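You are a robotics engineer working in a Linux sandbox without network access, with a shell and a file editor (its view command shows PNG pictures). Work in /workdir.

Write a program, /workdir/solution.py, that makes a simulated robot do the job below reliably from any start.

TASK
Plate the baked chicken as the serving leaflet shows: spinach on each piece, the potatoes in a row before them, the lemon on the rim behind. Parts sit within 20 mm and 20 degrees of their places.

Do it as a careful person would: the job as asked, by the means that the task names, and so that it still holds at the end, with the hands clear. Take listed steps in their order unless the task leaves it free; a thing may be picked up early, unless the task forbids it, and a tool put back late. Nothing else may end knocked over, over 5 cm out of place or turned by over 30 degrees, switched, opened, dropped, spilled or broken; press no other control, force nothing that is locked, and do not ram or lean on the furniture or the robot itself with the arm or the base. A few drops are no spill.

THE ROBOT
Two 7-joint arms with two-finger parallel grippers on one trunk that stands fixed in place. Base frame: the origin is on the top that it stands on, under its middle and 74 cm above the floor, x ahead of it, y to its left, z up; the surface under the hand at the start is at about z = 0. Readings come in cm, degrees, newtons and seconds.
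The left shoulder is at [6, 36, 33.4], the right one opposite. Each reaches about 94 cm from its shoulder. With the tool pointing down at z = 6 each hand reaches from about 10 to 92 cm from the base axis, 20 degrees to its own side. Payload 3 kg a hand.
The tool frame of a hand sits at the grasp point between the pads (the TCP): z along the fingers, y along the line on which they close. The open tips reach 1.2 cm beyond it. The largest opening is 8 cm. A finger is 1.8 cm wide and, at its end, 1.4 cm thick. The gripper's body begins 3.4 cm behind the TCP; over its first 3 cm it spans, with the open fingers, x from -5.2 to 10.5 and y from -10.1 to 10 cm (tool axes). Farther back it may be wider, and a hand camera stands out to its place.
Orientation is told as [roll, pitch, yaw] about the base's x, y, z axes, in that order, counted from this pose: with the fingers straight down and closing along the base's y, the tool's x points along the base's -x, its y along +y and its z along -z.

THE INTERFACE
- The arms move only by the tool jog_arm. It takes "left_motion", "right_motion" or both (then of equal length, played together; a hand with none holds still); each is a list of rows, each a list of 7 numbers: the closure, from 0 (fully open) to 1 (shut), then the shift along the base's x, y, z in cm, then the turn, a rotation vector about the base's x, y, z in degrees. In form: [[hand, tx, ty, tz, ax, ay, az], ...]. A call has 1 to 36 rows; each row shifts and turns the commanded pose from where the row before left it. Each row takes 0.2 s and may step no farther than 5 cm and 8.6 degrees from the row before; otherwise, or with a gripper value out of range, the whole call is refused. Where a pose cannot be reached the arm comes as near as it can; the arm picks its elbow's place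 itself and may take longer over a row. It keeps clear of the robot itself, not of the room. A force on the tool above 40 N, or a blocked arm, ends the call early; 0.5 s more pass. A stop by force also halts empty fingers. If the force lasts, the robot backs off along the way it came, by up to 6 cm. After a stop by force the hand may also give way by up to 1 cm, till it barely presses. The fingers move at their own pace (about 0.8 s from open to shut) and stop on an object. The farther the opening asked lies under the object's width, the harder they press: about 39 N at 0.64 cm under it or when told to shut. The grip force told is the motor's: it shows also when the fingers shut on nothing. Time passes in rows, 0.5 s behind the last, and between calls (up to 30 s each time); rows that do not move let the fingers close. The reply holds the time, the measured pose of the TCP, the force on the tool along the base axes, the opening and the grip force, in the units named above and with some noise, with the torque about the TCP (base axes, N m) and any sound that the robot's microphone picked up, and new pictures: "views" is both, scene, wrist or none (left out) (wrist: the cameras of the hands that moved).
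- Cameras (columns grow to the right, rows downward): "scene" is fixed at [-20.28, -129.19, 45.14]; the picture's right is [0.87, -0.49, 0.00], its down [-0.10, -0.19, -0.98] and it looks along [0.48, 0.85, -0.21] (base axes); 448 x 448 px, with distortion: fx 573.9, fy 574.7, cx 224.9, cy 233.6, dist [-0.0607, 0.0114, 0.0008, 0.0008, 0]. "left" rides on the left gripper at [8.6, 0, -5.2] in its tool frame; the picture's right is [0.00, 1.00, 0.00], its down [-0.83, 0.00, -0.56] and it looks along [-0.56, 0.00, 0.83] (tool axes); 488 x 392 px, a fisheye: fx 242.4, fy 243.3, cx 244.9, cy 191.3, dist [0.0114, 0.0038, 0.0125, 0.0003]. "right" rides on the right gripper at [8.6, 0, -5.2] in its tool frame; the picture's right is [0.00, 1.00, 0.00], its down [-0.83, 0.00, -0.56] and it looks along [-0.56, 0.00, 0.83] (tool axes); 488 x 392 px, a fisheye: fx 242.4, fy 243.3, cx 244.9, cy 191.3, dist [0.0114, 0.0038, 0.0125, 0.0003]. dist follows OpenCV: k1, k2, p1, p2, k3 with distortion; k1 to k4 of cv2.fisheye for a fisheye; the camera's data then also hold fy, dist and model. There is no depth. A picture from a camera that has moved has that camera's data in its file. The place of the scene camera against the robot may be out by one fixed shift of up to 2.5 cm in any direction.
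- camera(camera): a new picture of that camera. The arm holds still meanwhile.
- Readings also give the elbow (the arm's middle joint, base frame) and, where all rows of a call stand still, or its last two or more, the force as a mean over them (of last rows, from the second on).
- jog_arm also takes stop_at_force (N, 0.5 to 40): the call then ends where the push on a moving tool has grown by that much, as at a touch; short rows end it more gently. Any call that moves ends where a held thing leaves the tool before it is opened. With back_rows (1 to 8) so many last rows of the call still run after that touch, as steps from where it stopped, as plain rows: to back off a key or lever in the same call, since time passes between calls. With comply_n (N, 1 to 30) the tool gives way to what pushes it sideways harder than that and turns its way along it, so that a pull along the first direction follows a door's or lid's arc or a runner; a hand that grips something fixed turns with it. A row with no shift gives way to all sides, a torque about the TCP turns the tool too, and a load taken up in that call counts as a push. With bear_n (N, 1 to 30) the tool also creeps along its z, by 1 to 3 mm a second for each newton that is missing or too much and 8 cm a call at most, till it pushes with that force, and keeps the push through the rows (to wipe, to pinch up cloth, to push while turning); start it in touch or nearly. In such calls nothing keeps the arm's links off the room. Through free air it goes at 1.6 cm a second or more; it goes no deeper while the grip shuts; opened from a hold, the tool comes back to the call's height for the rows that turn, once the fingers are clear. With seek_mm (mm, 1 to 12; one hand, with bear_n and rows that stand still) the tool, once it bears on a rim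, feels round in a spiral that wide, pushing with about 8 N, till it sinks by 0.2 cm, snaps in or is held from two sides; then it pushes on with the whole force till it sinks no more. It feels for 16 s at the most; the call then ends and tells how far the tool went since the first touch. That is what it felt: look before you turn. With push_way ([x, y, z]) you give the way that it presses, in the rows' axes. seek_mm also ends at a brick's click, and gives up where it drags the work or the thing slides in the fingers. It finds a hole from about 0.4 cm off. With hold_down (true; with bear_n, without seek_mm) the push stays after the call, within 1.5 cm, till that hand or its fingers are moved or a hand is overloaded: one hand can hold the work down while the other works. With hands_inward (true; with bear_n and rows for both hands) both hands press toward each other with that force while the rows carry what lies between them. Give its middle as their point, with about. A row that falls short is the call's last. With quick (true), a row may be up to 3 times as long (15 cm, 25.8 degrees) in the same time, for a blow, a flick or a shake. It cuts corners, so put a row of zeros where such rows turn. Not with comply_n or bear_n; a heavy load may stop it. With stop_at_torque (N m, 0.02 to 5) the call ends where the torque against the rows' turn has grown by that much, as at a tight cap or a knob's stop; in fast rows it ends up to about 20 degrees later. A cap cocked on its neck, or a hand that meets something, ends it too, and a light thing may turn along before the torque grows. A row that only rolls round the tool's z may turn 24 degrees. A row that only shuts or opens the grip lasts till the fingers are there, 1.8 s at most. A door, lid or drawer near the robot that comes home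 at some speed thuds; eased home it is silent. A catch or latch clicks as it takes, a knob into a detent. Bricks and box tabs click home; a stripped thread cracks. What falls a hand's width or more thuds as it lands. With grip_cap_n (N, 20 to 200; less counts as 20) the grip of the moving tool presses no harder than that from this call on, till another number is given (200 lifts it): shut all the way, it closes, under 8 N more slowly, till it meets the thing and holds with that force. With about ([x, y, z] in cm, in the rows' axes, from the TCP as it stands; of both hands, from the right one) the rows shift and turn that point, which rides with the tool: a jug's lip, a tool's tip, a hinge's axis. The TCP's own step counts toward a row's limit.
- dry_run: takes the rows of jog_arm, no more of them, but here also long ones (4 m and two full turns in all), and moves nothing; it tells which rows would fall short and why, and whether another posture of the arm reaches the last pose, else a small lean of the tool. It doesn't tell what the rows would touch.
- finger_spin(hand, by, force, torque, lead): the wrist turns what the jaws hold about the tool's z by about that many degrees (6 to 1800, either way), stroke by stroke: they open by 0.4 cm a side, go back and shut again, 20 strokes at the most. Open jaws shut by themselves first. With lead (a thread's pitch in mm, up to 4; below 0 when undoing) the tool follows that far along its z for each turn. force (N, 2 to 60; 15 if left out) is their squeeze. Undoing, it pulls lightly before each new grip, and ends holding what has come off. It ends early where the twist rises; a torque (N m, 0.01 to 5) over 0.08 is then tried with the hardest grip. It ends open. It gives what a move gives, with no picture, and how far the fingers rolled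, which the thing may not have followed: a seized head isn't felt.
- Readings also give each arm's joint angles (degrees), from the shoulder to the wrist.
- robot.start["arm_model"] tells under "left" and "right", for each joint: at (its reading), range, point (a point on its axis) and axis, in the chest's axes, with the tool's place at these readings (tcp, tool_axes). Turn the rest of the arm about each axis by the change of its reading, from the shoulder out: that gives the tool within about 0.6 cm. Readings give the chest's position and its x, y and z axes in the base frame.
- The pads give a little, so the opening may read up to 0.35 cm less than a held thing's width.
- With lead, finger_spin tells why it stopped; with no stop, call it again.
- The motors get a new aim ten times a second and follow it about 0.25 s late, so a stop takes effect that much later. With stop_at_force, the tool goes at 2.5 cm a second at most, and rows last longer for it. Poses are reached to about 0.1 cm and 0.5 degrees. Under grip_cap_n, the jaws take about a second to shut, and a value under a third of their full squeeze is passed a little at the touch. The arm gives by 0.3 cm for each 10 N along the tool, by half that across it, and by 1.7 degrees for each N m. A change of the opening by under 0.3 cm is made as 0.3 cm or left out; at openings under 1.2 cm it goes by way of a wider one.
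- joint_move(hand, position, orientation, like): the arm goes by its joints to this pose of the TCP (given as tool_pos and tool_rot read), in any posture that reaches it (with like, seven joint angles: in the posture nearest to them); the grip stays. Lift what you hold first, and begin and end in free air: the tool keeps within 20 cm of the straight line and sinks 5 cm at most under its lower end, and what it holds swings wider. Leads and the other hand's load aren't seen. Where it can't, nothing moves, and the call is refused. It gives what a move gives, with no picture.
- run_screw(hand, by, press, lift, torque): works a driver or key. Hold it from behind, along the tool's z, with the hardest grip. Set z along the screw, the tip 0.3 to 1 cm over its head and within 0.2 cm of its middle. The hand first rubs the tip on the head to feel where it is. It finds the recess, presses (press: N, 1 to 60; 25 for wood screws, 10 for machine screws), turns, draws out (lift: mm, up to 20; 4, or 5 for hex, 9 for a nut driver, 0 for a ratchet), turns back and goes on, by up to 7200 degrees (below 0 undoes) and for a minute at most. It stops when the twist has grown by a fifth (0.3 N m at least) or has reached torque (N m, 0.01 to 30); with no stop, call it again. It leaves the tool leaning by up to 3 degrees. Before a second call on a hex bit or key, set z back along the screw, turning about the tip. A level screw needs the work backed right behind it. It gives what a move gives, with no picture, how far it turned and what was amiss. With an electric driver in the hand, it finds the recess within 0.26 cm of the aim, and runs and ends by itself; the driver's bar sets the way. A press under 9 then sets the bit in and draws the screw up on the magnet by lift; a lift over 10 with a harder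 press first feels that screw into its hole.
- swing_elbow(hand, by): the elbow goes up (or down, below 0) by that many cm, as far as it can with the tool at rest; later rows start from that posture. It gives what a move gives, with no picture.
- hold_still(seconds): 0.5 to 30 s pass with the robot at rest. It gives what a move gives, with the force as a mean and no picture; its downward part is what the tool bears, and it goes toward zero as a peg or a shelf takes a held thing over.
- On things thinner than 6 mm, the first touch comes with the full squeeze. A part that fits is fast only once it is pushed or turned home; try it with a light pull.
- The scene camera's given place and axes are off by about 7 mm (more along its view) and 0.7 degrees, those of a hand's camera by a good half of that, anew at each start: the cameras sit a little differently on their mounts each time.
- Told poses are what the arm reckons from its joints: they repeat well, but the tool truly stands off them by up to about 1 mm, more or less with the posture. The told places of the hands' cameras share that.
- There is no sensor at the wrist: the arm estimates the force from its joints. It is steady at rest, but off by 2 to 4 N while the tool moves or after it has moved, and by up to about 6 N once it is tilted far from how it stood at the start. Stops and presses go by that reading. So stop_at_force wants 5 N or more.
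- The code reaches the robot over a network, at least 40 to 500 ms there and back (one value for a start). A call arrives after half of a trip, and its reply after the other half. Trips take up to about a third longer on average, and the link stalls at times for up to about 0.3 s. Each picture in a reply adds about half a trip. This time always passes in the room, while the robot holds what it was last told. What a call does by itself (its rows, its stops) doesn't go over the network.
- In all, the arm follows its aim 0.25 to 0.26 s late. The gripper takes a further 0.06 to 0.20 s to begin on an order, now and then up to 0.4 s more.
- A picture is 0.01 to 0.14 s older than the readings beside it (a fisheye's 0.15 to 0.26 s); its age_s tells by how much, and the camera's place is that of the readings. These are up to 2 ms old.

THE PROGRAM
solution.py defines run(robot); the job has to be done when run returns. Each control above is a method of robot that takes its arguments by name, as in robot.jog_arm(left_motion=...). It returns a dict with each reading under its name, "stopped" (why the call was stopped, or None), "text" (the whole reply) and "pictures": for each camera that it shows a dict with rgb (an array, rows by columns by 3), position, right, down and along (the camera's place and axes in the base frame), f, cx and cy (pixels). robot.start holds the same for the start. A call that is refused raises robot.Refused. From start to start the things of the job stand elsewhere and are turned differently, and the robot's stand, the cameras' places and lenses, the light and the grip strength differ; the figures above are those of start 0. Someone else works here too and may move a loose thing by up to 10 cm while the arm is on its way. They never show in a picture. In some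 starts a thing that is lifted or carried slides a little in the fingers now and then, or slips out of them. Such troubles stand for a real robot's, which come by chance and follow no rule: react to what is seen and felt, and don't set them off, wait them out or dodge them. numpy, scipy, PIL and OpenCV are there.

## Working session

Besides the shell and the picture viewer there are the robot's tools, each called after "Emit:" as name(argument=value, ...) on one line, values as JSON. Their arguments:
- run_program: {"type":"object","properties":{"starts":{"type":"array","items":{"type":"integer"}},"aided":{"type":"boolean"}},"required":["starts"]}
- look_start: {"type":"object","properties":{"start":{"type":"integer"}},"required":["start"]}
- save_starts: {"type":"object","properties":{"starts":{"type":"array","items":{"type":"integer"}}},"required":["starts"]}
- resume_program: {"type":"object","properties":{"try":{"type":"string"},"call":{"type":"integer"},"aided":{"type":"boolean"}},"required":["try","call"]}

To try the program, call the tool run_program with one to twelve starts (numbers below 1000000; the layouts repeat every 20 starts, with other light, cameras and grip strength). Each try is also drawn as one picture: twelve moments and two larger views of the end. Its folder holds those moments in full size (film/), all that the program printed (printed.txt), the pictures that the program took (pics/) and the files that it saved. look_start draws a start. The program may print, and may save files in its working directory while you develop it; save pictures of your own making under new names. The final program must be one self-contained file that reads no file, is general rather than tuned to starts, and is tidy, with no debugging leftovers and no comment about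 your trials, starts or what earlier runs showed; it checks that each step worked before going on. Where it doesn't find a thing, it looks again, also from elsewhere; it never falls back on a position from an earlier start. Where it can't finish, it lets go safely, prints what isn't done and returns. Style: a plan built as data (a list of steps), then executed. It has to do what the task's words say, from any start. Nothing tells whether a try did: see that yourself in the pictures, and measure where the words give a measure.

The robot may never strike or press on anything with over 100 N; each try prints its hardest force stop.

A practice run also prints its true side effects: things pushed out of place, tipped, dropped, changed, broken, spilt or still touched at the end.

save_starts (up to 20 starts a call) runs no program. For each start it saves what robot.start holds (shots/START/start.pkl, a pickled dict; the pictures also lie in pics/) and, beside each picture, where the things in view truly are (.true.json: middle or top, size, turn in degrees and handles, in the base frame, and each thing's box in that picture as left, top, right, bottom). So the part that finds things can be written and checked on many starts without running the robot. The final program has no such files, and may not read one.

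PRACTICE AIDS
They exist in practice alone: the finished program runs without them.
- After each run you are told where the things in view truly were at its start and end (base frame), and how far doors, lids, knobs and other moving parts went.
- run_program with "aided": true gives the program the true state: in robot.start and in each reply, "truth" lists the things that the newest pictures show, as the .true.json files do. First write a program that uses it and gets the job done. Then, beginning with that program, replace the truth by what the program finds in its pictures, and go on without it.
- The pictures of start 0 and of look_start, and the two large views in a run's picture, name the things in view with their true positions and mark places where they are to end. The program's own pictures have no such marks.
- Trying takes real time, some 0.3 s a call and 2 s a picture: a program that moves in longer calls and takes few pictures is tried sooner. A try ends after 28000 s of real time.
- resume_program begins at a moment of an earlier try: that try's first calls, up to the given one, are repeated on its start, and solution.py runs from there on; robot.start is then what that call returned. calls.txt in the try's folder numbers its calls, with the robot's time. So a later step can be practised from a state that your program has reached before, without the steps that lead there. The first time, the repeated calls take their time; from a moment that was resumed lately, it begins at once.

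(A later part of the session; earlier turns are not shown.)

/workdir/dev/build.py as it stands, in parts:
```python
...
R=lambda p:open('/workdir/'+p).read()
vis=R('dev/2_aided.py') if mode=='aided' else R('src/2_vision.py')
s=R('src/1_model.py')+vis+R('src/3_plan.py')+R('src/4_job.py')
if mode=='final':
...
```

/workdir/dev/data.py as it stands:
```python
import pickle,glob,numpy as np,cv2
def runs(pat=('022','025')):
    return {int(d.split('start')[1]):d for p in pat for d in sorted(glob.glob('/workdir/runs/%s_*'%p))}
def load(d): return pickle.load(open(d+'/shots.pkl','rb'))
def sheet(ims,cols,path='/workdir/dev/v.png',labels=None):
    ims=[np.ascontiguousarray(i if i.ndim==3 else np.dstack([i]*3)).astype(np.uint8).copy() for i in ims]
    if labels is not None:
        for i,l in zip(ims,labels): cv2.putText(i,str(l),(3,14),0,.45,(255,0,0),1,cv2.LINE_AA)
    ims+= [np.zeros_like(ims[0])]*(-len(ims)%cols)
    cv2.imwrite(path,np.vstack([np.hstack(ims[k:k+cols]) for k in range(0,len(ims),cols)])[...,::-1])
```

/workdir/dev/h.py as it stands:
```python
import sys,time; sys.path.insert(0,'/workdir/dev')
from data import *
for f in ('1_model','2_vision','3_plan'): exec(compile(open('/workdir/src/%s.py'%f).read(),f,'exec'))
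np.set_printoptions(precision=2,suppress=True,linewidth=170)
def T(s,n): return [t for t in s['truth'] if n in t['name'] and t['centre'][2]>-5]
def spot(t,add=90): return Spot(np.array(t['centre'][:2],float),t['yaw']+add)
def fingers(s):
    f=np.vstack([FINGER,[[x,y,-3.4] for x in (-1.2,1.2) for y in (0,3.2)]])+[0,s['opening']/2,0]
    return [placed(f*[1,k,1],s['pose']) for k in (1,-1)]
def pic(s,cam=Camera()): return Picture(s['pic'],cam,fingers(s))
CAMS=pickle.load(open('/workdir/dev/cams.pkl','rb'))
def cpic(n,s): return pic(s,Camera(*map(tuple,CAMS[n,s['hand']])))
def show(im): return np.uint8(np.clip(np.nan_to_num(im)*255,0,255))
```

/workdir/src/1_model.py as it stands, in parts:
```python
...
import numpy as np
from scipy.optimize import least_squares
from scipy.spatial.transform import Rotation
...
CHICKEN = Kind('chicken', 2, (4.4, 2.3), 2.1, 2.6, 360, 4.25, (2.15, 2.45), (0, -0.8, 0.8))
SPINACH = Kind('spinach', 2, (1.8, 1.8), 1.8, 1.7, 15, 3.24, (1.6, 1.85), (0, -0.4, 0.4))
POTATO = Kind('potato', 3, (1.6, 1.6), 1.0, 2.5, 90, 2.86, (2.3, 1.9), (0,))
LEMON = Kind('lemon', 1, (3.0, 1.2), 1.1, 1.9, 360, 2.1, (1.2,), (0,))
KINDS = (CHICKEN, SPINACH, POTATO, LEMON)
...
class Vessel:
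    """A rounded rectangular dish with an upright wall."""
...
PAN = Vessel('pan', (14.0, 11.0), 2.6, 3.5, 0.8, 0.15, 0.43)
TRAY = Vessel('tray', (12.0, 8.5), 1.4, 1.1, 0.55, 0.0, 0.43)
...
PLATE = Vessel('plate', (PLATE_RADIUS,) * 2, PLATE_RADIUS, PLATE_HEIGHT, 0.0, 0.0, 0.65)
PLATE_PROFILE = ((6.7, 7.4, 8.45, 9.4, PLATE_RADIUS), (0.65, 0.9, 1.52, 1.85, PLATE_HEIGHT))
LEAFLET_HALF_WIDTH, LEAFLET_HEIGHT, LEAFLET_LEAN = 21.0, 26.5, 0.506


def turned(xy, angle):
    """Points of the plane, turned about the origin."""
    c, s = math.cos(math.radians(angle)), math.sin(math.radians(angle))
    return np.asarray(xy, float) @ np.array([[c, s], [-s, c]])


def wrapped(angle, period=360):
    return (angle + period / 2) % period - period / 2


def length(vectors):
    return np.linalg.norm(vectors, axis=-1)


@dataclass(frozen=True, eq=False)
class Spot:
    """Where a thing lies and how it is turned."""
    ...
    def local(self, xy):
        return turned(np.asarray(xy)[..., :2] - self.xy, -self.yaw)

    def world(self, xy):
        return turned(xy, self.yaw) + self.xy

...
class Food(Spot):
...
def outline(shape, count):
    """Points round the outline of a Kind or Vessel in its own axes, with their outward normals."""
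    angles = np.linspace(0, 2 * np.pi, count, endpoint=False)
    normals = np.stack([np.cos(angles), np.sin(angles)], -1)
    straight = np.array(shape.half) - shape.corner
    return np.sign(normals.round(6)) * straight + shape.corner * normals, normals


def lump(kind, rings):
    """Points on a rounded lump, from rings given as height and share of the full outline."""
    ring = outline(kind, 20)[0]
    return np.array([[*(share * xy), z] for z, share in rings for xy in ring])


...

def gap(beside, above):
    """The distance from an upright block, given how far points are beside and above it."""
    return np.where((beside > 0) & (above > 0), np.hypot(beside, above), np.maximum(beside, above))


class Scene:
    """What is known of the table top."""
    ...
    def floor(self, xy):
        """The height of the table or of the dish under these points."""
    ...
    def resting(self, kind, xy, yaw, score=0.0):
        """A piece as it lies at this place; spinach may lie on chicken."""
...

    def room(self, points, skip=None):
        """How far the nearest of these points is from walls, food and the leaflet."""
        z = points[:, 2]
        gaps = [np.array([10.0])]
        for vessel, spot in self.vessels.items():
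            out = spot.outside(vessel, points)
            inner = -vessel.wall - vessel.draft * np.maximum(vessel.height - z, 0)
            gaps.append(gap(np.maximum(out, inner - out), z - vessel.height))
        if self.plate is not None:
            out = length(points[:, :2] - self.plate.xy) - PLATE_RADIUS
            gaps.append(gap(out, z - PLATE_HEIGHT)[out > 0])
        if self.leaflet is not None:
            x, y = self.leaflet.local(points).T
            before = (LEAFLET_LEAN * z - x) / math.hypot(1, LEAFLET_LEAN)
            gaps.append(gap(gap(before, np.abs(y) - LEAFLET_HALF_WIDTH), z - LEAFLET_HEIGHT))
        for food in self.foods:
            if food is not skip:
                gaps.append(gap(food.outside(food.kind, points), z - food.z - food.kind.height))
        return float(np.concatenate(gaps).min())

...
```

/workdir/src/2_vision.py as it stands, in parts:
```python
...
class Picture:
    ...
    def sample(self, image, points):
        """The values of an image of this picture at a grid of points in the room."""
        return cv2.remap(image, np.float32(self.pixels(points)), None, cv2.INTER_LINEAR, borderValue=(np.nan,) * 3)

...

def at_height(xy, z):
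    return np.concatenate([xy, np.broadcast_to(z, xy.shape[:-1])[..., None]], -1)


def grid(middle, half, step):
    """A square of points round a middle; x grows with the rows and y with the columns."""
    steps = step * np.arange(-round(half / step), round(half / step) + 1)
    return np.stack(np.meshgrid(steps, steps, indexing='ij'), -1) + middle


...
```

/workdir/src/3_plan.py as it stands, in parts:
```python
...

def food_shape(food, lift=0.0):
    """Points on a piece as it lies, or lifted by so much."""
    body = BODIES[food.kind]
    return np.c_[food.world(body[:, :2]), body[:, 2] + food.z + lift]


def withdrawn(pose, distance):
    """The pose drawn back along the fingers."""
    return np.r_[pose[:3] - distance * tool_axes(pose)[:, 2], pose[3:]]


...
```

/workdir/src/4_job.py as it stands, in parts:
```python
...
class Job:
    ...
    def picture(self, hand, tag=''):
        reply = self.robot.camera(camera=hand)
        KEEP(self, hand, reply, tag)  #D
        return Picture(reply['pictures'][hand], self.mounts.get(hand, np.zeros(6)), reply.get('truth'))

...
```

```bash
cd /workdir; python3 - <<'E'
s=open('src/1_model.py').read()
a=s.index('def lump('); b=s.index('def gap(')
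s=s[:a]+'''def lump(half, taper, boxiness, height):
    """Points on a rounded lump that narrows toward +x."""
    def boxy(values, power):
        return np.sign(values) * np.abs(values) ** (2 / power)

    angles = np.linspace(0, 2 * np.pi, 24, endpoint=False)
    x, y = boxy(np.cos(angles), boxiness), boxy(np.sin(angles), boxiness)
    ring = np.stack([x, y * (1 - taper * x)], -1) * half
    return np.vstack([at_height(ring * boxy(math.cos(up), 2.7), height / 2 * (1 + boxy(math.sin(up), 2.7)))
                      for up in np.radians([-60, -30, 0, 30, 60])])


def wedge(half, angle):
    """Points on a wedge that lies on one cut face, its straight edge along x and its rind to +y."""
    (a, b), arc = half, np.linspace(-np.pi / 2, np.pi / 2, 17)
    return np.array([[a * math.sin(t), 2 * b * math.cos(t) * math.cos(turn) - b, 2 * b * math.cos(t) * math.sin(turn) + 0.15]
                     for t in arc for turn in np.radians(np.linspace(0, angle, 4))])


BODIES = {CHICKEN: lump((4.4, 2.3), 0.15, 2.15, 2.7), SPINACH: lump((1.82, 1.82), 0.0, 2.0, 1.85),
          POTATO: lump((1.56, 1.56), 0.0, 2.55, 2.6), LEMON: wedge((2.95, 1.15), 48)}


def food_shape(food, lift=0.0):
    """Points on a piece as it lies, or lifted by so much."""
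    body = BODIES[food.kind]
    return at_height(food.world(body[:, :2]), body[:, 2] + food.z + lift)


'''+s[b:]
s=s.replace('''@dataclass(frozen=True, eq=False)
class Spot:''','''def at_height(xy, z):
    return np.concatenate([xy, np.broadcast_to(z, xy.shape[:-1])[..., None]], -1)


@dataclass(frozen=True, eq=False)
class Spot:''')
s=s.replace('''        if self.leaflet is not None:
            x, y = self.leaflet.local(points).T
            before = (LEAFLET_LEAN * z - x) / math.hypot(1, LEAFLET_LEAN)
            gaps.append(gap(gap(before, np.abs(y) - LEAFLET_HALF_WIDTH), z - LEAFLET_HEIGHT))
''','''        if self.leaflet is not None:
            gaps.append(self.leaflet_gap(points))
''')
s=s.replace('''    def room(self, points, skip=None):''','''    def leaflet_gap(self, points):
        (x, y), z = self.leaflet.local(points).T, points[:, 2]
        before = (LEAFLET_LEAN * z - x) / math.hypot(1, LEAFLET_LEAN)
        return gap(gap(before, np.abs(y) - LEAFLET_HALF_WIDTH), z - LEAFLET_HEIGHT)

    def room(self, points, skip=None):''')
open('src/1_model.py','w').write(s)
s=open('src/3_plan.py').read()
a=s.index('def food_shape('); b=s.index('def withdrawn(')
open('src/3_plan.py','w').write(s[:a]+s[b:])
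s=open('src/2_vision.py').read()
a=s.index('def at_height('); b=s.index('def grid(')
open('src/2_vision.py','w').write(s[:a]+s[b:])
E
cat > dev/food.py <<'E'
ANGLES = np.linspace(0, 2 * np.pi, 72, endpoint=False)
WAYS = np.float32(np.stack([np.cos(ANGLES), np.sin(ANGLES)]))
TINTS = {CHICKEN: (18, 24, 33, 39), SPINACH: (45, 54, 100, 120), POTATO: (24, 31, 42, 60), LEMON: (35, 42, 60, 70)}
def blur(im,s): return cv2.GaussianBlur(im,(0,0),s)
class Chart:
    def __init__(self, picture, middle, half, z, step):
        self.points, self.z, self.step = grid(middle, half, step), z, step
        rgb = picture.sample(picture.rgb, at_height(self.points, z))
        red, green, blue = np.moveaxis(np.log(rgb + 0.1), -1, 0)
        gx, gy = np.gradient(blur(np.dstack([green, WA * (red - green), WB * (green - blue)]), 0.8), step, axis=(0, 1))
        self.seen = np.isfinite(gx + gy).all(-1)
        xx, yy, xy = np.nan_to_num([(gx * gx).sum(-1), (gy * gy).sum(-1), (gx * gy).sum(-1)])
        self.grain = blur(xx + yy, 2.5)
        self.edges = np.dstack([xx - yy, 2 * xy]) / (self.grain + EPS)[..., None]
        rgb=np.nan_to_num(blur(rgb,.8)); self.rgb=rgb
        red, green, blue = np.moveaxis(rgb, -1, 0)
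        self.hue = np.degrees(np.arctan2(math.sqrt(3) * (green - blue), 2 * red - green - blue))
        self.saturation = np.ptp(rgb, axis=-1) / (rgb.max(-1) + 0.03)
    def tint(self, kind):
        return np.interp(self.hue, TINTS[kind], (0, 1, 1, 0)) * np.interp(self.saturation, (0.08, 0.2), (0, 1))
WA,WB,EPS,WC,WO=3,1.5,.1,.7,.5
def stencil(points, half, step, width):
    cells = np.float32(grid(0, half, step))
    beyond = cells @ WAYS - np.float32(points @ WAYS).max(0)
    outside, angle = beyond.max(-1), 2 * ANGLES[beyond.argmax(-1)]
    edge, inside, round_it = (mask / mask.sum() for mask in (np.exp(-0.5 * (outside / width) ** 2), outside < -width, abs(outside - width - 0.4) < 0.4))
    return np.float32(np.dstack([edge * np.cos(angle), edge * np.sin(angle), WC*(inside - WO * round_it)]))
def flattened(picture, points, z):
    eye = picture.position
    return eye[:2] + (points[:, :2] - eye[:2]) * (z - eye[2]) / (points[:, 2:] - eye[2])
def yaws_of(kind, step): return np.arange(0, kind.repeat, step) if kind is not SPINACH else [0]
_ST={}
def candidates(picture, N=4):
    chart = Chart(picture, picture.position[:2], min(1.1 * picture.position[2]+3, 34), 1.7, 0.125)
    out=[]
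    for kind in KINDS:
        layers = cv2.pyrDown(np.float32(np.dstack([chart.edges, chart.tint(kind)])))
        yaws=yaws_of(kind,15 if kind is not POTATO else 30)
        half=kind.half[0]+1.0
        if kind not in _ST: _ST[kind]=[stencil(turned(BODIES[kind][:, :2], yaw)*1.02, half, 0.25, 0.12) for yaw in yaws]
        m=len(_ST[kind][0])//2
        sc=np.array([cv2.matchTemplate(layers,k,cv2.TM_CCORR) for k in _ST[kind]])
        best=sc.max(0)
        peaks=np.argwhere((best==cv2.dilate(best,np.ones((9,9))))&(best>.3))
        for r,c in sorted(peaks,key=lambda p:-best[tuple(p)])[:N+30]:
            out.append((kind,chart.points[2*(r+m),2*(c+m)],yaws[sc[:,r,c].argmax()],best[r,c]))
    return out
def fit(scene,picture,kind,xy,yaws,reach=.8,feat=False):
    guess=scene.resting(kind,xy,yaws[0]); z=guess.z+kind.height/2
    half=kind.half[0]+1.2
    chart=Chart(picture,guess.xy,half+reach,z,.1)
    layers=np.float32(np.dstack([chart.edges,chart.tint(kind)]))
    sts=[stencil(flattened(picture,food_shape(replace(guess,yaw=yaw)),z)-guess.xy,half,.1,.06) for yaw in yaws]
    sc=np.array([cv2.matchTemplate(layers,k,cv2.TM_CCORR) for k in sts])
    k,r,c=np.unravel_index(sc.argmax(),sc.shape); m=len(sts[0])//2
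    food=scene.resting(kind,chart.points[r+m,c+m],yaws[k],sc.max())
    st=sts[k]; w=np.s_[r:r+2*m+1,c:c+2*m+1]; e=length(st[...,:2]); ins=(st[...,2]>0)&chart.seen[w]; ou=(st[...,2]<0)&chart.seen[w]
    if not ins.any() or not ou.any(): return food,None
    return food,dict(edge=(layers[w][...,:2]*st[...,:2]).sum(),seen=(e*chart.seen[w]).sum(),tin=layers[w][...,2][ins].mean(),tout=layers[w][...,2][ou].mean(),
        hue=np.median(chart.hue[w][ins]),sat=np.median(chart.saturation[w][ins]),val=np.median(chart.rgb[w].max(-1)[ins]),grain=np.median(chart.grain[w][ins]),
        huo=np.median(chart.hue[w][ou]),sao=np.median(chart.saturation[w][ou]),vao=np.median(chart.rgb[w].max(-1)[ou]),flip=sc[len(yaws)//2:].max()-sc[:len(yaws)//2].max() if len(yaws)>1 else 0)
def truescene(s,S):
    sc=Scene()
    for nm in ('plate','pan','tray','leaflet'):
        t=[t for q in [s]+S for t in T(q,nm)][0]
        if nm=='plate': sc.plate=spot(t)
        elif nm=='leaflet': sp=spot(t); sc.leaflet=Spot(sp.world([-9.65,0]),sp.yaw)
        else: sc.vessels[PAN if nm=='pan' else TRAY]=spot(t)
    sc.foods=[sc.resting(CHICKEN,t['centre'][:2],t['yaw']) for t in T(s,'chicken')]
    return sc
E
cat > dev/ev1.py <<'E'
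exec(open('dev/h.py').read()); exec(open('dev/food.py').read())
cv2.setNumThreads(1)
R=runs(); out=[]; tru=[]; part=int(sys.argv[1]); t0=time.time(); cnt=0
for n,d in list(R.items())[part::2]:
    S=load(d)
    for i,s in enumerate(S):
        if s['tag'] not in('close','plate','survey','lost','search') : continue
        p=cpic(n,s); sc=truescene(s,S); cnt+=1
        per={k:0 for k in KINDS}
        for k in KINDS:
            for j,t in enumerate(T(s,k.name)):
                c=np.array(t['centre']); f=Food(c[:2],t['yaw'],k,t['foot_top_z'][0])
                vis=np.isfinite(p.sample(p.rgb,food_shape(f)[None])[0,:,0]).mean()
                tru.append(dict(n=n,i=i,kind=k.name,j=j,vis=vis,off=length(c[:2]-p.position[:2])/p.position[2],dist=length(c-p.position),z0=f.z,tilt=t['tilt']))
        for kind,xy,yaw,c0 in candidates(p):
            if sc.leaflet_gap(np.linspace(p.position,[*xy,1.7],30)).min()<0 or per[kind]>=kind.count+2: continue
            per[kind]+=1
            xy=flattened(p,np.array([[*xy,1.7]]),sc.resting(kind,xy,yaw).z+kind.height/2)[0]
            ys={CHICKEN:[yaw+a+b for a in(0,180) for b in range(-12,13,4)],SPINACH:[0],POTATO:list(range(0,90,10)),LEMON:[yaw+b for b in range(-16,17,4)]}[kind]
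            f,ft=fit(sc,p,kind,xy,ys)
            if ft is None: continue
            ts=T(s,kind.name); ds=[length(f.xy-t['centre'][:2]) for t in ts]; j=int(np.argmin(ds)) if ds else -1
            near=[k.name for k in KINDS for t in T(s,k.name) if spot(t,0).outside(k,f.xy)<.3]
            out.append(dict(n=n,i=i,kind=kind.name,xy=f.xy,yaw=f.yaw,c0=c0,score=f.score,j=j,d=ds[j] if ds else 99,dyaw=wrapped(f.yaw-ts[j]['yaw'],kind.repeat) if ds else 0,near=near,off=length(f.xy-p.position[:2])/p.position[2],**ft))
print(cnt,(time.time()-t0)/cnt)
pickle.dump((out,tru),open('dev/ev%d.pkl'%part,'wb'))
E
cat > dev/ev1r.py <<'E'
import pickle,numpy as np
out=[];tru=[]
for k in (0,1): a,b=pickle.load(open('dev/ev%d.pkl'%k,'rb')); out+=a; tru+=b
np.set_printoptions(precision=2,suppress=True,linewidth=170)
for k in ('chicken','spinach','potato','lemon'):
    pos=[o for o in out if o['kind']==k and o['d']<1]; neg=[o for o in out if o['kind']==k and o['d']>=1 and k not in o['near']]
    have={(o['n'],o['i'],o['j']) for o in pos}
    exp=[t for t in tru if t['kind']==k and t['vis']>.97 and t['off']<.8]
    miss=[(t['n'],t['i'],round(t['off'],2)) for t in exp if (t['n'],t['i'],t['j']) not in have]
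    P=[o for o in pos if o['seen']>.9 and o['off']<.8]
    print(k,'exp',len(exp),'miss',len(miss),miss[:8],'d',np.percentile([o['d'] for o in P],(50,90,99)),'dyaw',np.percentile([abs(o['dyaw']) for o in P],(50,90,99,100)))
    for f in ('c0','score','edge','tin','grain'):
        print('   ',f,'pos',np.percentile([o[f] for o in P],(0,1,5,50)),'neg bare',np.percentile([o[f] for o in neg if not o['near']] or [0],(50,95,99,100)),'neg on food',np.percentile([o[f] for o in neg if o['near']] or [0],(50,95,99,100)))
E
export OMP_NUM_THREADS=1 OPENBLAS_NUM_THREADS=1; time (python3 dev/ev1.py 0 & python3 dev/ev1.py 1; wait); python3 dev/ev1r.py
```

```text
241 1.2618317396314311
254 1.270336097619665
chicken exp 539 miss 10 [(44, 44, np.float64(0.79)), (44, 46, np.float64(0.78)), (58, 58, np.float64(0.66)), (58, 60, np.float64(0.65)), (58, 69, np.float64(0.66)), (58, 70, np.float64(0.65)), (58, 72, np.float64(0.66)), (58, 73, np.float64(0.66))] d [0.1  0.2  0.58] dyaw [  1.   3. 179. 180.]
    c0 pos [0.78 0.79 0.92 1.19] neg bare [0.9  1.05 1.08 1.12] neg on food [0.79 0.8  0.8  0.8 ]
    score pos [1.06 1.1  1.18 1.62] neg bare [0.94 1.13 1.18 1.22] neg on food [0.93 0.97 0.97 0.97]
    edge pos [0.74 0.78 0.86 1.3 ] neg bare [0.53 0.68 0.72 0.79] neg on food [0.66 0.68 0.68 0.68]
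    tin pos [0.26 0.33 0.38 0.52] neg bare [0.91 0.99 1.   1.  ] neg on food [0.5  0.52 0.52 0.52]
    grain pos [0.89 1.19 1.56 2.68] neg bare [0.05 0.63 1.05 1.59] neg on food [1.38 1.49 1.5  1.51]
spinach exp 516 miss 30 [(44, 44, np.float64(0.79)), (44, 45, np.float64(0.79)), (44, 46, np.float64(0.79)), (46, 38, np.float64(0.79)), (52, 8, np.float64(0.71)), (52, 36, np.float64(0.74)), (52, 40, np.float64(0.74)), (52, 42, np.float64(0.76))] d [0.11 0.2  0.3 ] dyaw [4. 7. 7. 7.]
    c0 pos [0.94 0.99 1.15 1.36] neg bare [0.48 1.2  1.24 1.26] neg on food [0.73 0.98 1.14 1.34]
    score pos [1.02 1.15 1.48 1.73] neg bare [0.6  1.35 1.42 1.45] neg on food [0.94 1.26 1.36 1.65]
    edge pos [0.62 0.68 0.96 1.17] neg bare [0.57 0.76 0.83 0.86] neg on food [0.92 1.22 1.31 1.37]
    tin pos [0.34 0.4  0.6  0.8 ] neg bare [0.   0.98 0.99 1.  ] neg on food [0.   0.4  0.81 1.  ]
    grain pos [0.54 0.86 1.09 2.82] neg bare [0.52 2.52 3.57 4.24] neg on food [1.93 4.08 4.86 6.5 ]
potato exp 607 miss 4 [(48, 35, np.float64(0.17)), (48, 39, np.float64(0.17)), (48, 43, np.float64(0.16)), (48, 47, np.float64(0.17))] d [0.13 0.22 0.32] dyaw [ 2. 10. 16. 24.]
    c0 pos [1.07 1.24 1.36 1.75] neg bare [0.86 0.99 1.04 1.08] neg on food [0.99 1.1  1.13 1.2 ]
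    score pos [1.22 1.51 1.65 2.3 ] neg bare [0.87 1.1  1.18 1.24] neg on food [1.14 1.31 1.35 1.45]
    edge pos [0.78 0.97 1.05 1.65] neg bare [0.43 0.64 0.7  0.87] neg on food [0.67 0.83 1.08 1.21]
    tin pos [0.42 0.59 0.76 0.99] neg bare [0.99 1.   1.   1.  ] neg on food [0.89 0.99 0.99 1.  ]
    grain pos [0.39 0.42 0.6  1.74] neg bare [0.32 0.97 1.25 2.04] neg on food [2.19 3.41 3.87 5.69]
lemon exp 257 miss 0 [] d [0.13 0.24 0.34] dyaw [1. 3. 8. 9.]
    c0 pos [1.31 1.36 1.42 1.59] neg bare [1.04 1.27 1.36 1.41] neg on food [0.75 0.99 1.05 1.07]
    score pos [1.59 1.68 1.82 2.18] neg bare [1.14 1.46 1.62 1.68] neg on food [0.89 1.07 1.14 1.19]
    edge pos [0.97 1.03 1.17 1.53] neg bare [0.78 1.12 1.18 1.24] neg on food [0.77 0.97 1.   1.03]
    tin pos [0.53 0.61 0.82 0.99] neg bare [0.74 0.95 0.98 1.  ] neg on food [0.16 0.6  0.67 0.8 ]
    grain pos [0.99 1.07 1.39 3.12] neg bare [0.54 1.31 1.74 2.5 ] neg on food [1.3  1.95 2.39 2.96]
real	5m23.818s
user	10m16.608s
sys	0m5.822s
```

```bash
cd /workdir; cat > dev/ev1s.py <<'E'
exec(open('dev/h.py').read()); exec(open('dev/food.py').read())
out=[];tru=[]
for k in (0,1): a,b=pickle.load(open('dev/ev%d.pkl'%k,'rb')); out+=a; tru+=b
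R=runs(); cache={}
def crop(n,i,xy,kind=None,yaw=0):
    if n not in cache: cache.clear(); cache[n]=load(R[n])
    s=cache[n][i]; p=cpic(n,s); g=grid(xy,7,.1)
    im=show(p.sample(p.rgb,at_height(g,1.7))).copy()
    if kind:
        k=[k for k in KINDS if k.name==kind][0]; sc=truescene(s,cache[n])
        P=(flattened(p,food_shape(sc.resting(k,xy,yaw)),1.7)-g[0,0])*10
        for q in cv2.convexHull(np.int32(P[:,::-1].round()))[:,0]: cv2.circle(im,tuple(int(v) for v in q),0,(0,255,255),1)
    return im
ims=[];lab=[]
for k in ('chicken','spinach','potato','lemon'):
    neg=sorted([o for o in out if o['kind']==k and o['d']>=1 and k not in o['near']],key=lambda o:-o['score'])
    sel=[];seen=set()
    for o in neg:
        key=(o['n'],*(o['xy']/4).round())
        if key not in seen: seen.add(key); sel.append(o)
    for o in sel[:10]: ims.append(crop(o['n'],o['i'],o['xy'],k,o['yaw'])); lab.append('%d/%d %s %.2f'%(o['n'],o['i'],k[0],o['score']))
    pos=sorted([o for o in out if o['kind']==k and o['d']<1 and o['seen']>.9 and o['off']<.8],key=lambda o:o['score']-(abs(o['dyaw'])>90))
    for o in pos[:10]: ims.append(crop(o['n'],o['i'],o['xy'],k,o['yaw'])); lab.append('%d/%d +%.2f %d'%(o['n'],o['i'],o['score'],o['dyaw']))
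sheet(ims,10,labels=lab)
E
python3 dev/ev1s.py
```

```text
(no output)
```

View /workdir/dev/v.png

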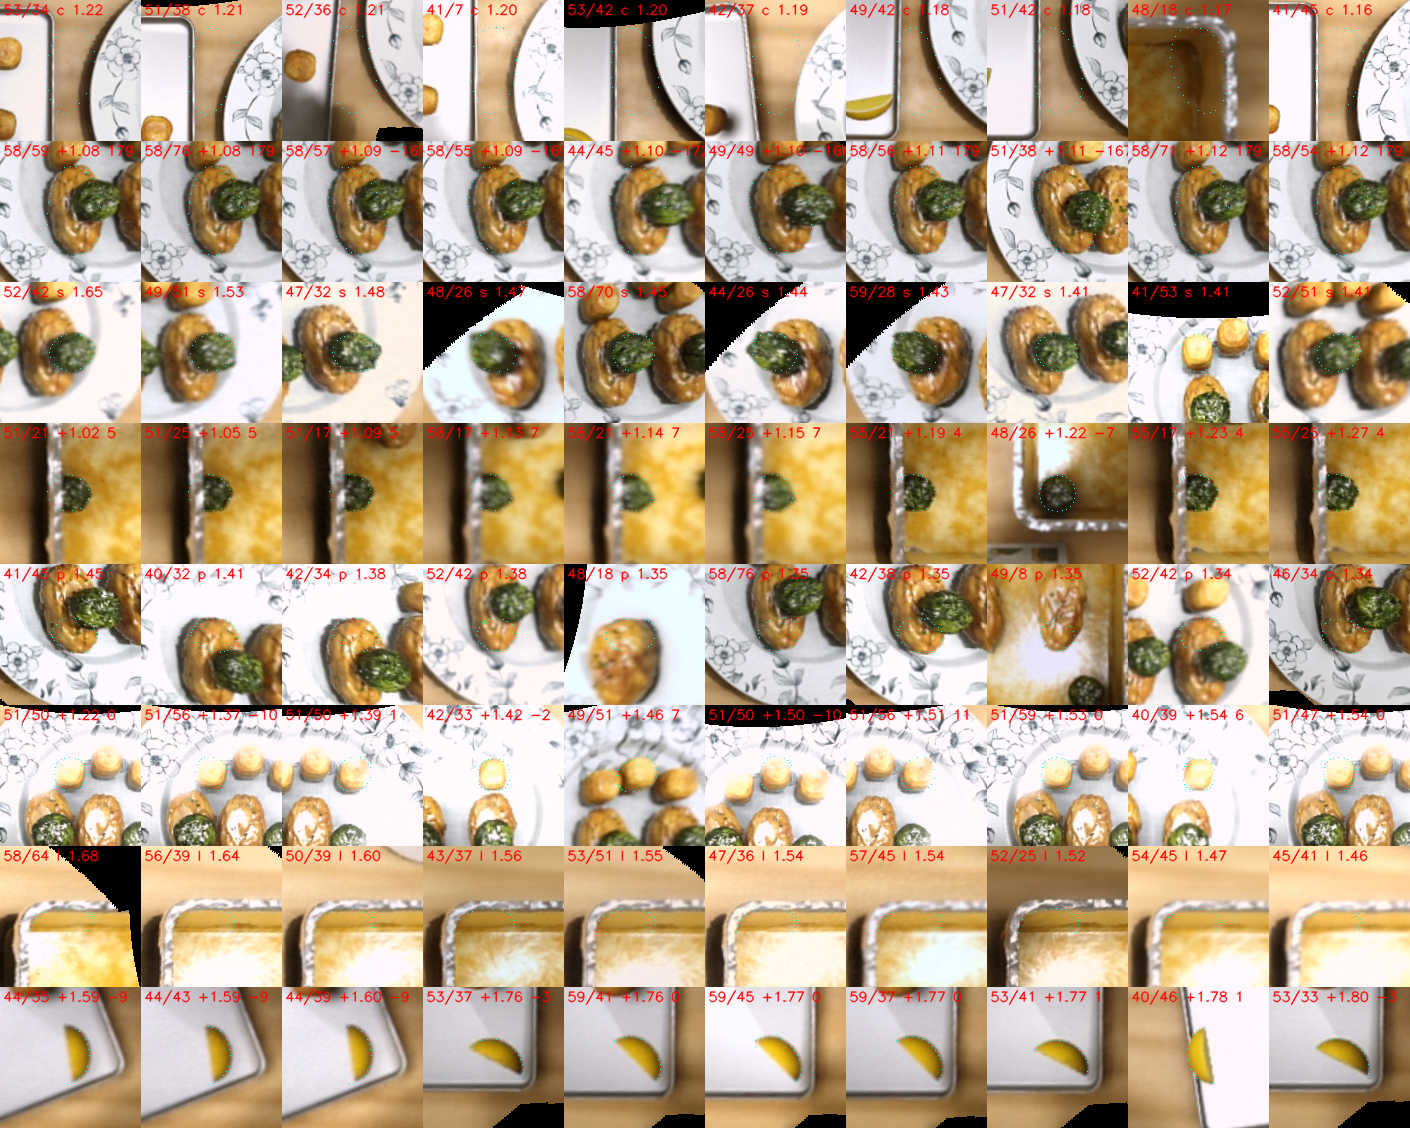

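```bash
cd /workdir; python3 - <<'E'
exec(open('dev/h.py').read()); exec(open('dev/food.py').read())
R=runs(); ims=[]; pol=[]
for n,d in R.items():
    S=load(d); sc=truescene(S[0],S)
    print(n,'plate',sc.plate.xy,sc.plate.yaw,'leaf',sc.leaflet.xy,sc.leaflet.yaw,'pan',sc.vessels[PAN].xy,sc.vessels[PAN].yaw)
    p=cpic(n,S[1]); 
    if n<48: ims.append(show(p.sample(p.rgb,at_height(sc.leaflet.world(grid([0,0],28,.15)[::-1,::-1][130:-110]),0.))))
    p=cpic(n,S[2]); r=np.arange(5,13.4,.08); a=np.arange(0,360,.5)
    g=sc.plate.world(r[:,None,None]*np.stack([np.cos(np.radians(a)),np.sin(np.radians(a))],-1))
    pol.append(p.sample(p.rgb,at_height(g,sc.floor(g))))
pm=show(np.nanmean(pol,0)); print(pm.shape,ims[0].shape)
top=np.vstack([np.hstack(ims[k:k+2]) for k in range(0,8,2)])
pm=np.vstack([pm,show(pol[0]),show(pol[5])])
W=top.shape[1]; pm=np.pad(pm,((0,0),(0,W-pm.shape[1]),(0,0)))
cv2.imwrite('dev/v.png',np.vstack([top,pm])[...,::-1])
E
```

```text
40 plate [36.   2.1] -6.0 leaf [53.25  3.57] -1.0 pan [37.3 31.5] 0.0
41 plate [36.2 -7.7] 7.0 leaf [52.65 -7.  ] 0.0 pan [37.3 21.5] 0.0
42 plate [30.5  1.8] 1.0 leaf [47.65  3.  ] 0.0 pan [32.3 31.5] 0.0
43 plate [28.  -6.6] 5.0 leaf [48.25 -7.43] -1.0 pan [32.3 21.5] 0.0
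44 plate [31.5 -2.3] -1.0 leaf [48.15 -3.  ] 0.0 pan [32.  26.3] 0.0
45 plate [28.2 -2.4] -2.0 leaf [48.55 -2.2 ] 0.0 pan [32.3 26.5] 0.0
46 plate [30.4 -1.9] -4.0 leaf [48.65 -3.4 ] 0.0 pan [32.3 26.5] 0.0
47 plate [32.8 -7.3] 9.0 leaf [53.55 -5.57] 1.0 pan [37.3 21.5] 0.0
48 plate [34.2 -0.6] -1.0 leaf [53.45 -0.47] 1.0 pan [37.3 26.5] 0.0
49 plate [30.8 -8.5] 2.0 leaf [48.15 -6.8 ] 0.0 pan [32.3 21.5] 0.0
50 plate [28.6  4. ] 2.0 leaf [47.65  3.  ] 0.0 pan [32.3 31.5] 0.0
51 plate [35.7 -8.6] 0.0 leaf [53.45 -8.13] -1.0 pan [37.3 21.5] 0.0
52 plate [34.4  6.3] 0.0 leaf [53.55  5.5 ] 0.0 pan [37.3 36.5] 0.0
53 plate [34.8  7. ] 6.0 leaf [53.45  6.7 ] 0.0 pan [37.3 36.5] 0.0
54 plate [29.4 -5.9] -4.0 leaf [47.65 -7.  ] 0.0 pan [32.3 21.5] 0.0
55 plate [30.5 -3. ] 7.0 leaf [47.95 -1.7 ] 0.0 pan [32.3 26.5] 0.0
56 plate [35.1 -8.5] 1.0 leaf [52.65 -7.  ] 0.0 pan [37.3 21.5] 0.0
57 plate [28.  -1.3] -8.0 leaf [47.65 -2.  ] 0.0 pan [32.3 26.5] 0.0
58 plate [36.5  2.6] 4.0 leaf [53.75  3.2 ] 0.0 pan [37.3 31.5] 0.0
59 plate [35.5 -6.8] -9.0 leaf [52.65 -7.  ] 0.0 pan [37.3 21.5] 0.0
(105, 720, 3) (135, 375, 3)
```

View /workdir/dev/v.png

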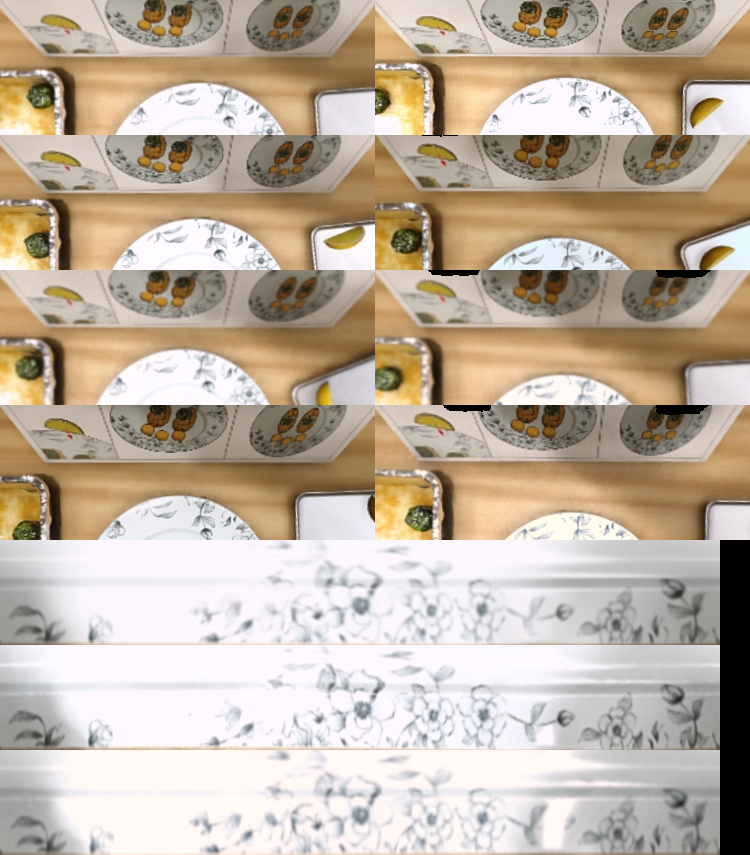

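```bash
cd /workdir; python3 - <<'E'
s=open('src/1_model.py').read()
s=s.replace('''LEAFLET_HALF_WIDTH, LEAFLET_HEIGHT, LEAFLET_LEAN = 21.0, 26.5, 0.506
''','''LEAFLET = 'leaflet'
LEAFLET_HALF_WIDTH, LEAFLET_HEIGHT, LEAFLET_LEAN = 21.0, 26.5, 0.506
''')
open('src/1_model.py','w').write(s)
E
cat > src/2_vision.py <<'E'


# ------------------------------------------------------------------ pictures

FIELD_OF_VIEW = 62.0  # degrees off the camera's axis that the lens shows
PALM_ROW = 333        # the palm hides the rows from here on


@dataclass(frozen=True)
class Camera:
    """How a camera truly sits (shift and turn in its own axes), and the gains that make white white."""
    mount: tuple = (0.0,) * 6
    gains: tuple = (1.0,) * 3


class Picture:
    """A picture from a hand camera. What the hand or its load hides is NaN."""

    def __init__(self, data, camera, hidden):
        self.data, self.hidden = data, hidden
        self.position, self.axes = self.mounted(camera.mount)
        rows, columns = np.indices(data['rgb'].shape[:2])
        blind = np.uint8((np.hypot(columns - data['cx'], rows - data['cy']) > data['f'] * math.radians(FIELD_OF_VIEW))
                         | (rows >= PALM_ROW))
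        for points in hidden:
            cv2.fillConvexPoly(blind, cv2.convexHull(np.int32(self.pixels(points))), 1)
        self.rgb = np.float32(np.minimum(data['rgb'] * np.array(camera.gains) / 255, min(camera.gains)))
        self.rgb[cv2.dilate(blind, np.ones((9, 9))) > 0] = np.nan

    def mounted(self, mount):
        """The camera's position and axes if it sits like this."""
        told = np.array([self.data[axis] for axis in ('right', 'down', 'along')], float)
        turn = Rotation.from_rotvec(mount[3:], degrees=True).as_matrix()
        return self.data['position'] + np.dot(mount[:3], told), turn @ told

    def pixels(self, points):
        x, y, z = np.moveaxis((points - self.position) @ self.axes.T, -1, 0)
        aside = np.hypot(x, y) + 1e-9
        angle = np.arctan2(aside, z)
        scale = angle * np.polyval([*self.data['dist'][::-1], 1], np.minimum(angle, 1.4) ** 2) / aside
        return np.stack([self.data['cx'] + self.data['f'] * scale * x,
                         self.data['cy'] + self.data['fy'] * scale * y], -1)

    def colours(self, points):
        """The colours at a grid of points in the room."""
        return cv2.remap(self.rgb, np.float32(self.pixels(points)), None, cv2.INTER_LINEAR, borderValue=(np.nan,) * 3)

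    def flattened(self, points, z):
        """Where the lines of sight through points cross a height."""
        eye = self.position
        return eye[:2] + (points[..., :2] - eye[:2]) * (z - eye[2]) / (points[..., 2:] - eye[2])

    def slant(self, xy):
        """How far a place is from straight under the camera, for each cm of the camera's height."""
        return length(xy - self.position[:2]) / self.position[2]


def grid(middle, half, step):
    """A square of points round a middle; x grows with the rows and y with the columns."""
    steps = step * np.arange(-round(half / step), round(half / step) + 1)
    return np.stack(np.meshgrid(steps, steps, indexing='ij'), -1) + middle


def blurred(image, cells):
    return cv2.GaussianBlur(image, (0, 0), cells)


def hue_and_saturation(rgb):
    red, green, blue = np.moveaxis(rgb, -1, 0)
    most, least = np.maximum(np.maximum(red, green), blue), np.minimum(np.minimum(red, green), blue)
    return np.degrees(np.arctan2(math.sqrt(3) * (green - blue), 2 * red - green - blue)), (most - least) / (most + 0.03)


# ------------------------------------------------------------------ matching outlines

@dataclass(frozen=True, eq=False)
class Looks:
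    """What a thing looks like."""
    body: np.ndarray
    level: float         # the height of its outline over its underside
    hues: tuple          # where its colour fades in and out; empty for white and steel
    depths: tuple        # how far in from its outline that colour is tested
    turns: range         # the ways it may lie
    sure: float          # the score from which it counts as found
    grain: float = 0.0   # how rough its surface looks at least

    @property
    def span(self):
        return 1.25 * length(self.body[:, :2]).max() + 1.0


def rim(half, corner, height):
    return at_height(outline(Vessel('', half, corner, height, 0, 0, 0), 120)[0], height)


LEAFLET_FOOT = np.array([[LEAFLET_LEAN * z, y, z] for y in (-LEAFLET_HALF_WIDTH, LEAFLET_HALF_WIDTH) for z in (0, 3)])
LOOKS = {
    CHICKEN: Looks(BODIES[CHICKEN], 1.35, (18, 24, 34, 41), (0.4, 0.9, 1.5), range(0, 180, 15), 0.9, 0.8),
    SPINACH: Looks(BODIES[SPINACH], 0.9, (45, 54, 100, 120), (0.4, 0.9, 1.4), range(1), 0.9),
    POTATO: Looks(BODIES[POTATO], 1.3, (24, 31, 44, 70), (0.4, 0.8, 1.2), range(0, 90, 30), 1.1),
    LEMON: Looks(BODIES[LEMON], 0.6, (35, 42, 60, 70), (0.3, 0.6), range(0, 360, 15), 1.2),
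    PLATE: Looks(rim(PLATE.half, PLATE.corner, PLATE.height), PLATE.height, (), (0.4, 1.0), range(1), 1.0),
    PAN: Looks(rim((14.4, 11.4), 2.6, PAN.height), PAN.height, (), (0.35,), range(0, 180, 3), 0.9),
    TRAY: Looks(rim((11.9, 8.4), 1.4, TRAY.height), TRAY.height, (), (0.4, 1.0), range(0, 180, 3), 0.9),
    LEAFLET: Looks(LEAFLET_FOOT, 0.0, (), (0.4, 1.0), range(-20, 21, 2), 0.7),
}
PROBES = 96  # points round an outline


class Chart:
    """A square of a picture, laid flat at one height, with its edges and colours."""

    def __init__(self, picture, middle, half, z, step):
        self.picture, self.points, self.z, self.step = picture, grid(middle, half, step), z, step
        rgb = blurred(picture.colours(at_height(self.points, z)), 0.8)
        red, green, blue = np.moveaxis(np.log(rgb + 0.1), -1, 0)
        gx, gy = np.gradient([green, 3 * (red - green), 1.5 * (green - blue)], step, axis=(1, 2))
        self.seen = np.isfinite(gx[0] + gy[0])
        xx, yy, xy = np.nan_to_num([(gx * gx).sum(0), (gy * gy).sum(0), (gx * gy).sum(0)])
        self.grain = blurred(xx + yy, 2.5)
        self.edges = np.dstack([xx - yy, 2 * xy]) / (self.grain + 0.1)[..., None]
        self.hue, self.saturation = hue_and_saturation(np.nan_to_num(rgb))

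    def layers(self, looks):
        """The edges as doubled directions, and how well the colour suits a thing."""
        if not looks.hues:
            return np.float32(np.dstack([self.edges, np.interp(self.saturation, (0.12, 0.3), (1, 0)) * self.seen]))
        tint = np.interp(self.hue, looks.hues, (0, 1, 1, 0)) * np.interp(self.saturation, (0.08, 0.2), (0, 1))
        return np.float32(np.dstack([self.edges, tint * np.minimum((self.grain + 1e-3) / (looks.grain + 1e-3), 1)]))

    def probes(self, looks, spot, z):
        """For a thing lying at a spot: cells on, inside and outside its outline, counted from
        the spot, and the doubled direction of the edge at each."""
        body = at_height(spot.world(looks.body[:, :2]), looks.body[:, 2] + z)
        hull = cv2.convexHull(np.float32(self.picture.flattened(body, self.z) - spot.xy))[:, 0]
        hull = np.vstack([hull, hull[:1]])
        way = np.r_[0, np.cumsum(length(np.diff(hull, axis=0)))]
        ring = np.stack([np.interp(np.arange(PROBES) * way[-1] / PROBES, way, part) for part in hull.T], -1)
        outward = turned(np.roll(ring, -1, 0) - np.roll(ring, 1, 0), -90)
        outward /= length(outward)[:, None]
        cells = np.array([ring - depth * outward for depth in (0, -0.5, *looks.depths)]) / self.step
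        most, (x, y) = round(looks.span / self.step), outward.T
        return np.clip(np.int32(cells.round()), -most, most) + most, np.stack([x * x - y * y, 2 * x * y], -1)

    def scores(self, looks, xy, z, yaws):
        """How well a thing fits at each yaw and point, with the outline that it shows at xy; and these points."""
        layers, most, scores = self.layers(looks), round(looks.span / self.step), []
        for yaw in yaws:
            cells, ways = self.probes(looks, Spot(xy, yaw), z)
            kernel = np.zeros((2 * most + 1, 2 * most + 1, 3), np.float32)
            for (rows, columns), weights in zip(cells.transpose(0, 2, 1), (
                    np.c_[ways, np.zeros(PROBES)], [0, 0, -0.35], *[[0, 0, 0.7 / len(looks.depths)]] * len(looks.depths))):
                np.add.at(kernel, (rows, columns), np.divide(weights, PROBES))
            scores.append(cv2.matchTemplate(layers, kernel, cv2.TM_CCORR))
        return np.array(scores), self.points[most:-most, most:-most]

    def peaks(self, looks):
        """The spots where a thing fits best, the best first."""
        scores, points = self.scores(looks, self.picture.position[:2], self.z - looks.level, looks.turns)
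        best = scores.max(0)
        peaks = np.argwhere((best == cv2.dilate(best, np.ones((11, 11)))) & (best > 0.5 * looks.sure))
        return [Spot(points[row, column], looks.turns[scores[:, row, column].argmax()])
                for row, column in sorted(peaks, key=lambda peak: -best[tuple(peak)])]


@dataclass(frozen=True, eq=False)
class Sighting(Spot):
    fit: float    # how closely the outline fits; tells one turn from another
    score: float  # how much of the outline and colour is there
    shown: float  # the share of the outline that is in view


def sighted(picture, looks, xy, z, yaws, reach):
    """A thing fitted closely to a picture, within reach of a point."""
    chart = Chart(picture, xy, round(looks.span, 1) + reach, z + looks.level, 0.1)
    scores, points = chart.scores(looks, xy, z, yaws)
    turn, row, column = np.unravel_index(scores.argmax(), scores.shape)
    cells, ways = chart.probes(looks, Spot(xy, yaws[turn]), z)
    rows, columns = cells[..., 0] + row, cells[..., 1] + column
    layers, seen = chart.layers(looks)[rows, columns], chart.seen[rows, columns].all(0)
    edge = np.minimum(uniform_filter1d((layers[0, :, :2] * ways).sum(-1), PROBES // 12, mode='wrap'), 1.0)
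    support = edge + 0.5 * layers[2:, :, 2].mean(0) - 0.25 * layers[1, :, 2]
    FEAT.update(edge=edge[seen].sum() / max(seen.sum(), 1), tin=layers[2:, :, 2].mean(0)[seen].sum() / max(seen.sum(), 1), tout=layers[1, :, 2][seen].sum() / max(seen.sum(), 1))  #D
    return Sighting(points[row, column], yaws[turn], scores.max(), support[seen].sum() / max(seen.sum(), 1), seen.mean())
FEAT = {}  #D


# ------------------------------------------------------------------ finding the dishes

PLATE_INK = '0'


def found_dish(picture, dish):
    """A dish, or the leaflet, that is in full view; else None."""
    looks = LOOKS[dish]
    chart = Chart(picture, picture.position[:2], 0.6 * picture.position[2] + looks.span, looks.level, 0.3)
    for spot in chart.peaks(looks)[:2]:
        turns = spot.yaw + np.arange(-2, 2.1, 0.5) if len(looks.turns) > 1 else [0.0]
        sighting = sighted(picture, looks, spot.xy, 0.0, turns, 1.5)
        if sighting.score > looks.sure and sighting.shown > 0.7:
            return sighting
    return None


def ink_round(picture, xy):
    """How much is printed on the plate's rim in each degree round it."""
    angles = np.radians(np.arange(360))
    ring = np.arange(8.6, 12.8, 0.1)[:, None, None] * np.stack([np.cos(angles), np.sin(angles)], -1)
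    rgb = picture.colours(at_height(ring + xy, np.interp(length(ring), *PLATE_PROFILE)))
    bare = hue_and_saturation(rgb)[1] < 0.25
    grey = np.where(bare, rgb[..., 1], 1).astype(np.float32)
    ink = 1 - grey / cv2.morphologyEx(grey, cv2.MORPH_CLOSE, np.ones((9, 5)))
    return np.sqrt(ink.mean(0))


def rim_points(picture, xy, reach):
    """Points where the white of the plate ends, within reach of where its rim is thought to be."""
    ring, outward = outline(PLATE, 160)
    steps = np.linspace(-reach, reach, 25)
    rgb = picture.colours(at_height(xy + ring[:, None] + steps[:, None] * outward[:, None], RIMH))
    fall = -np.gradient(cv2.GaussianBlur(2 * rgb[..., 2] - rgb[..., 0], (5, 1), 0), steps, axis=1)
    seen, fall = np.isfinite(fall).all(1), np.nan_to_num(fall)
    peak = 1 + fall[:, 1:-1].argmax(1)
    before, top, after = (fall[np.arange(len(ring)), peak + k] for k in (-1, 0, 1))
    between_steps = np.clip((after - before) / (4 * top - 2 * before - 2 * after + 1e-9), -1, 1)
    offsets = steps[peak] + (steps[1] - steps[0]) * between_steps
    return at_height(xy + ring + offsets[:, None] * outward, RIMH)[seen & (top > 0.25)]
RIMH, RIMR = 2.3, 13.4

def white_gains(pictures, xy):
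    """The gains that make the plate's well grey."""
    well = at_height(grid(xy, 5.0, 0.25), PLATE.floor)
    colours = np.vstack([Picture(picture.data, Camera(), picture.hidden).colours(well).reshape(-1, 3)
                         for picture in pictures])
    colours = colours[np.ptp(colours, axis=1) < 0.5]
    colours = colours[colours.max(1) <= max(0.94, np.percentile(colours.max(1), 10))]
    return np.median(colours.mean(1, keepdims=True) / (colours + 1e-3), 0)


def calibrated(pictures, xy):
    """The camera whose pictures agree best on one round, white plate; and the middle of that plate."""
    camera = Camera(gains=tuple(white_gains(pictures, xy)))
    values = np.r_[np.zeros(6), xy, 0.0]
    for reach in (1.5, 0.6, 0.4):
        pictures = [Picture(picture.data, camera, picture.hidden) for picture in pictures]
        sights = [(rim_points(picture, values[6:8], reach) - picture.position) @ picture.axes.T for picture in pictures]

        def misfit(values):
            mount, middle, bleed = values[:6], values[6:8], values[8]
            parts = [mount / [0.4, 0.4, 0.4, 0.5, 0.5, 0.5]]
            for picture, sight in zip(pictures, sights):
                position, axes = picture.mounted(mount)
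                rays = sight @ axes
                points = position + rays * (RIMH - position[2]) / rays[:, 2:]
                pixels = (length(points[:, :2] - middle) - RIMR) / length(sight) * picture.data['f']
                parts.append(2 * (pixels - bleed))
            return np.concatenate(parts)

        values = least_squares(misfit, values, loss='cauchy').x
        camera = replace(camera, mount=tuple(values[:6]))
    FEAT.update(bleed=values[8], cost=np.mean(np.log1p(misfit(values) ** 2)))  #D
    return camera, values[6:8]
E
sed -i 's/^from scipy.optimize import least_squares/from scipy.ndimage import uniform_filter1d\nfrom scipy.optimize import least_squares/' src/1_model.py
python3 - <<'E'
exec(open('dev/h.py').read())
R=runs(); data=[]
for n,d in R.items():
    S=load(d)
    for h in('left','right'):
        data.append((n,h,[pic(s) for s in S if s['tag']=='cal' and s['hand']==h],np.array(T(S[0],'plate')[0]['centre'][:2])))
for RIMR,RIMH in ((13.4,2.3),(13.3,2.3),(13.2,2.3),(13.4,2.1),(13.3,2.1),(13.4,1.9),(13.2,2.1)):
    M=[]
    for n,h,P,xy in data:
        c,m=calibrated(P,xy+.3); M.append([*c.mount,*(m-xy),FEAT['bleed'],FEAT['cost']])
    print(RIMR,RIMH,np.mean(M,0),'%.4f'%np.mean(M,0)[-1],np.std(M,0))
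E
```

```text
13.4 2.3 [-0.03  0.03 -0.35  0.23 -0.19  0.   -0.01 -0.01 -0.73  0.28] 0.2846 [0.23 0.26 0.45 0.28 0.3  0.32 0.07 0.07 0.13 0.05]
13.3 2.3 [-0.03  0.06 -0.29  0.15 -0.18 -0.   -0.01 -0.01 -0.09  0.26] 0.2556 [0.23 0.25 0.44 0.28 0.31 0.32 0.07 0.07 0.13 0.05]
13.2 2.3 [-0.03  0.09 -0.23  0.07 -0.18 -0.01 -0.01 -0.01  0.56  0.25] 0.2533 [0.24 0.25 0.44 0.29 0.32 0.31 0.07 0.07 0.13 0.05]
13.4 2.1 [-0.03 -0.02 -0.16  0.23 -0.19  0.   -0.01 -0.01 -0.73  0.28] 0.2850 [0.23 0.26 0.45 0.28 0.3  0.32 0.07 0.07 0.13 0.05]
13.3 2.1 [-0.03  0.01 -0.1   0.15 -0.18 -0.   -0.01 -0.01 -0.09  0.26] 0.2561 [0.23 0.25 0.44 0.28 0.31 0.32 0.07 0.07 0.13 0.05]
13.4 1.9 [-0.03 -0.07  0.04  0.23 -0.19  0.   -0.01 -0.01 -0.73  0.29] 0.2855 [0.23 0.26 0.45 0.29 0.31 0.32 0.07 0.07 0.13 0.05]
13.2 2.1 [-0.03  0.04 -0.04  0.08 -0.18 -0.01 -0.01 -0.01  0.56  0.25] 0.2539 [0.24 0.25 0.44 0.29 0.32 0.32 0.07 0.07 0.13 0.05]
```

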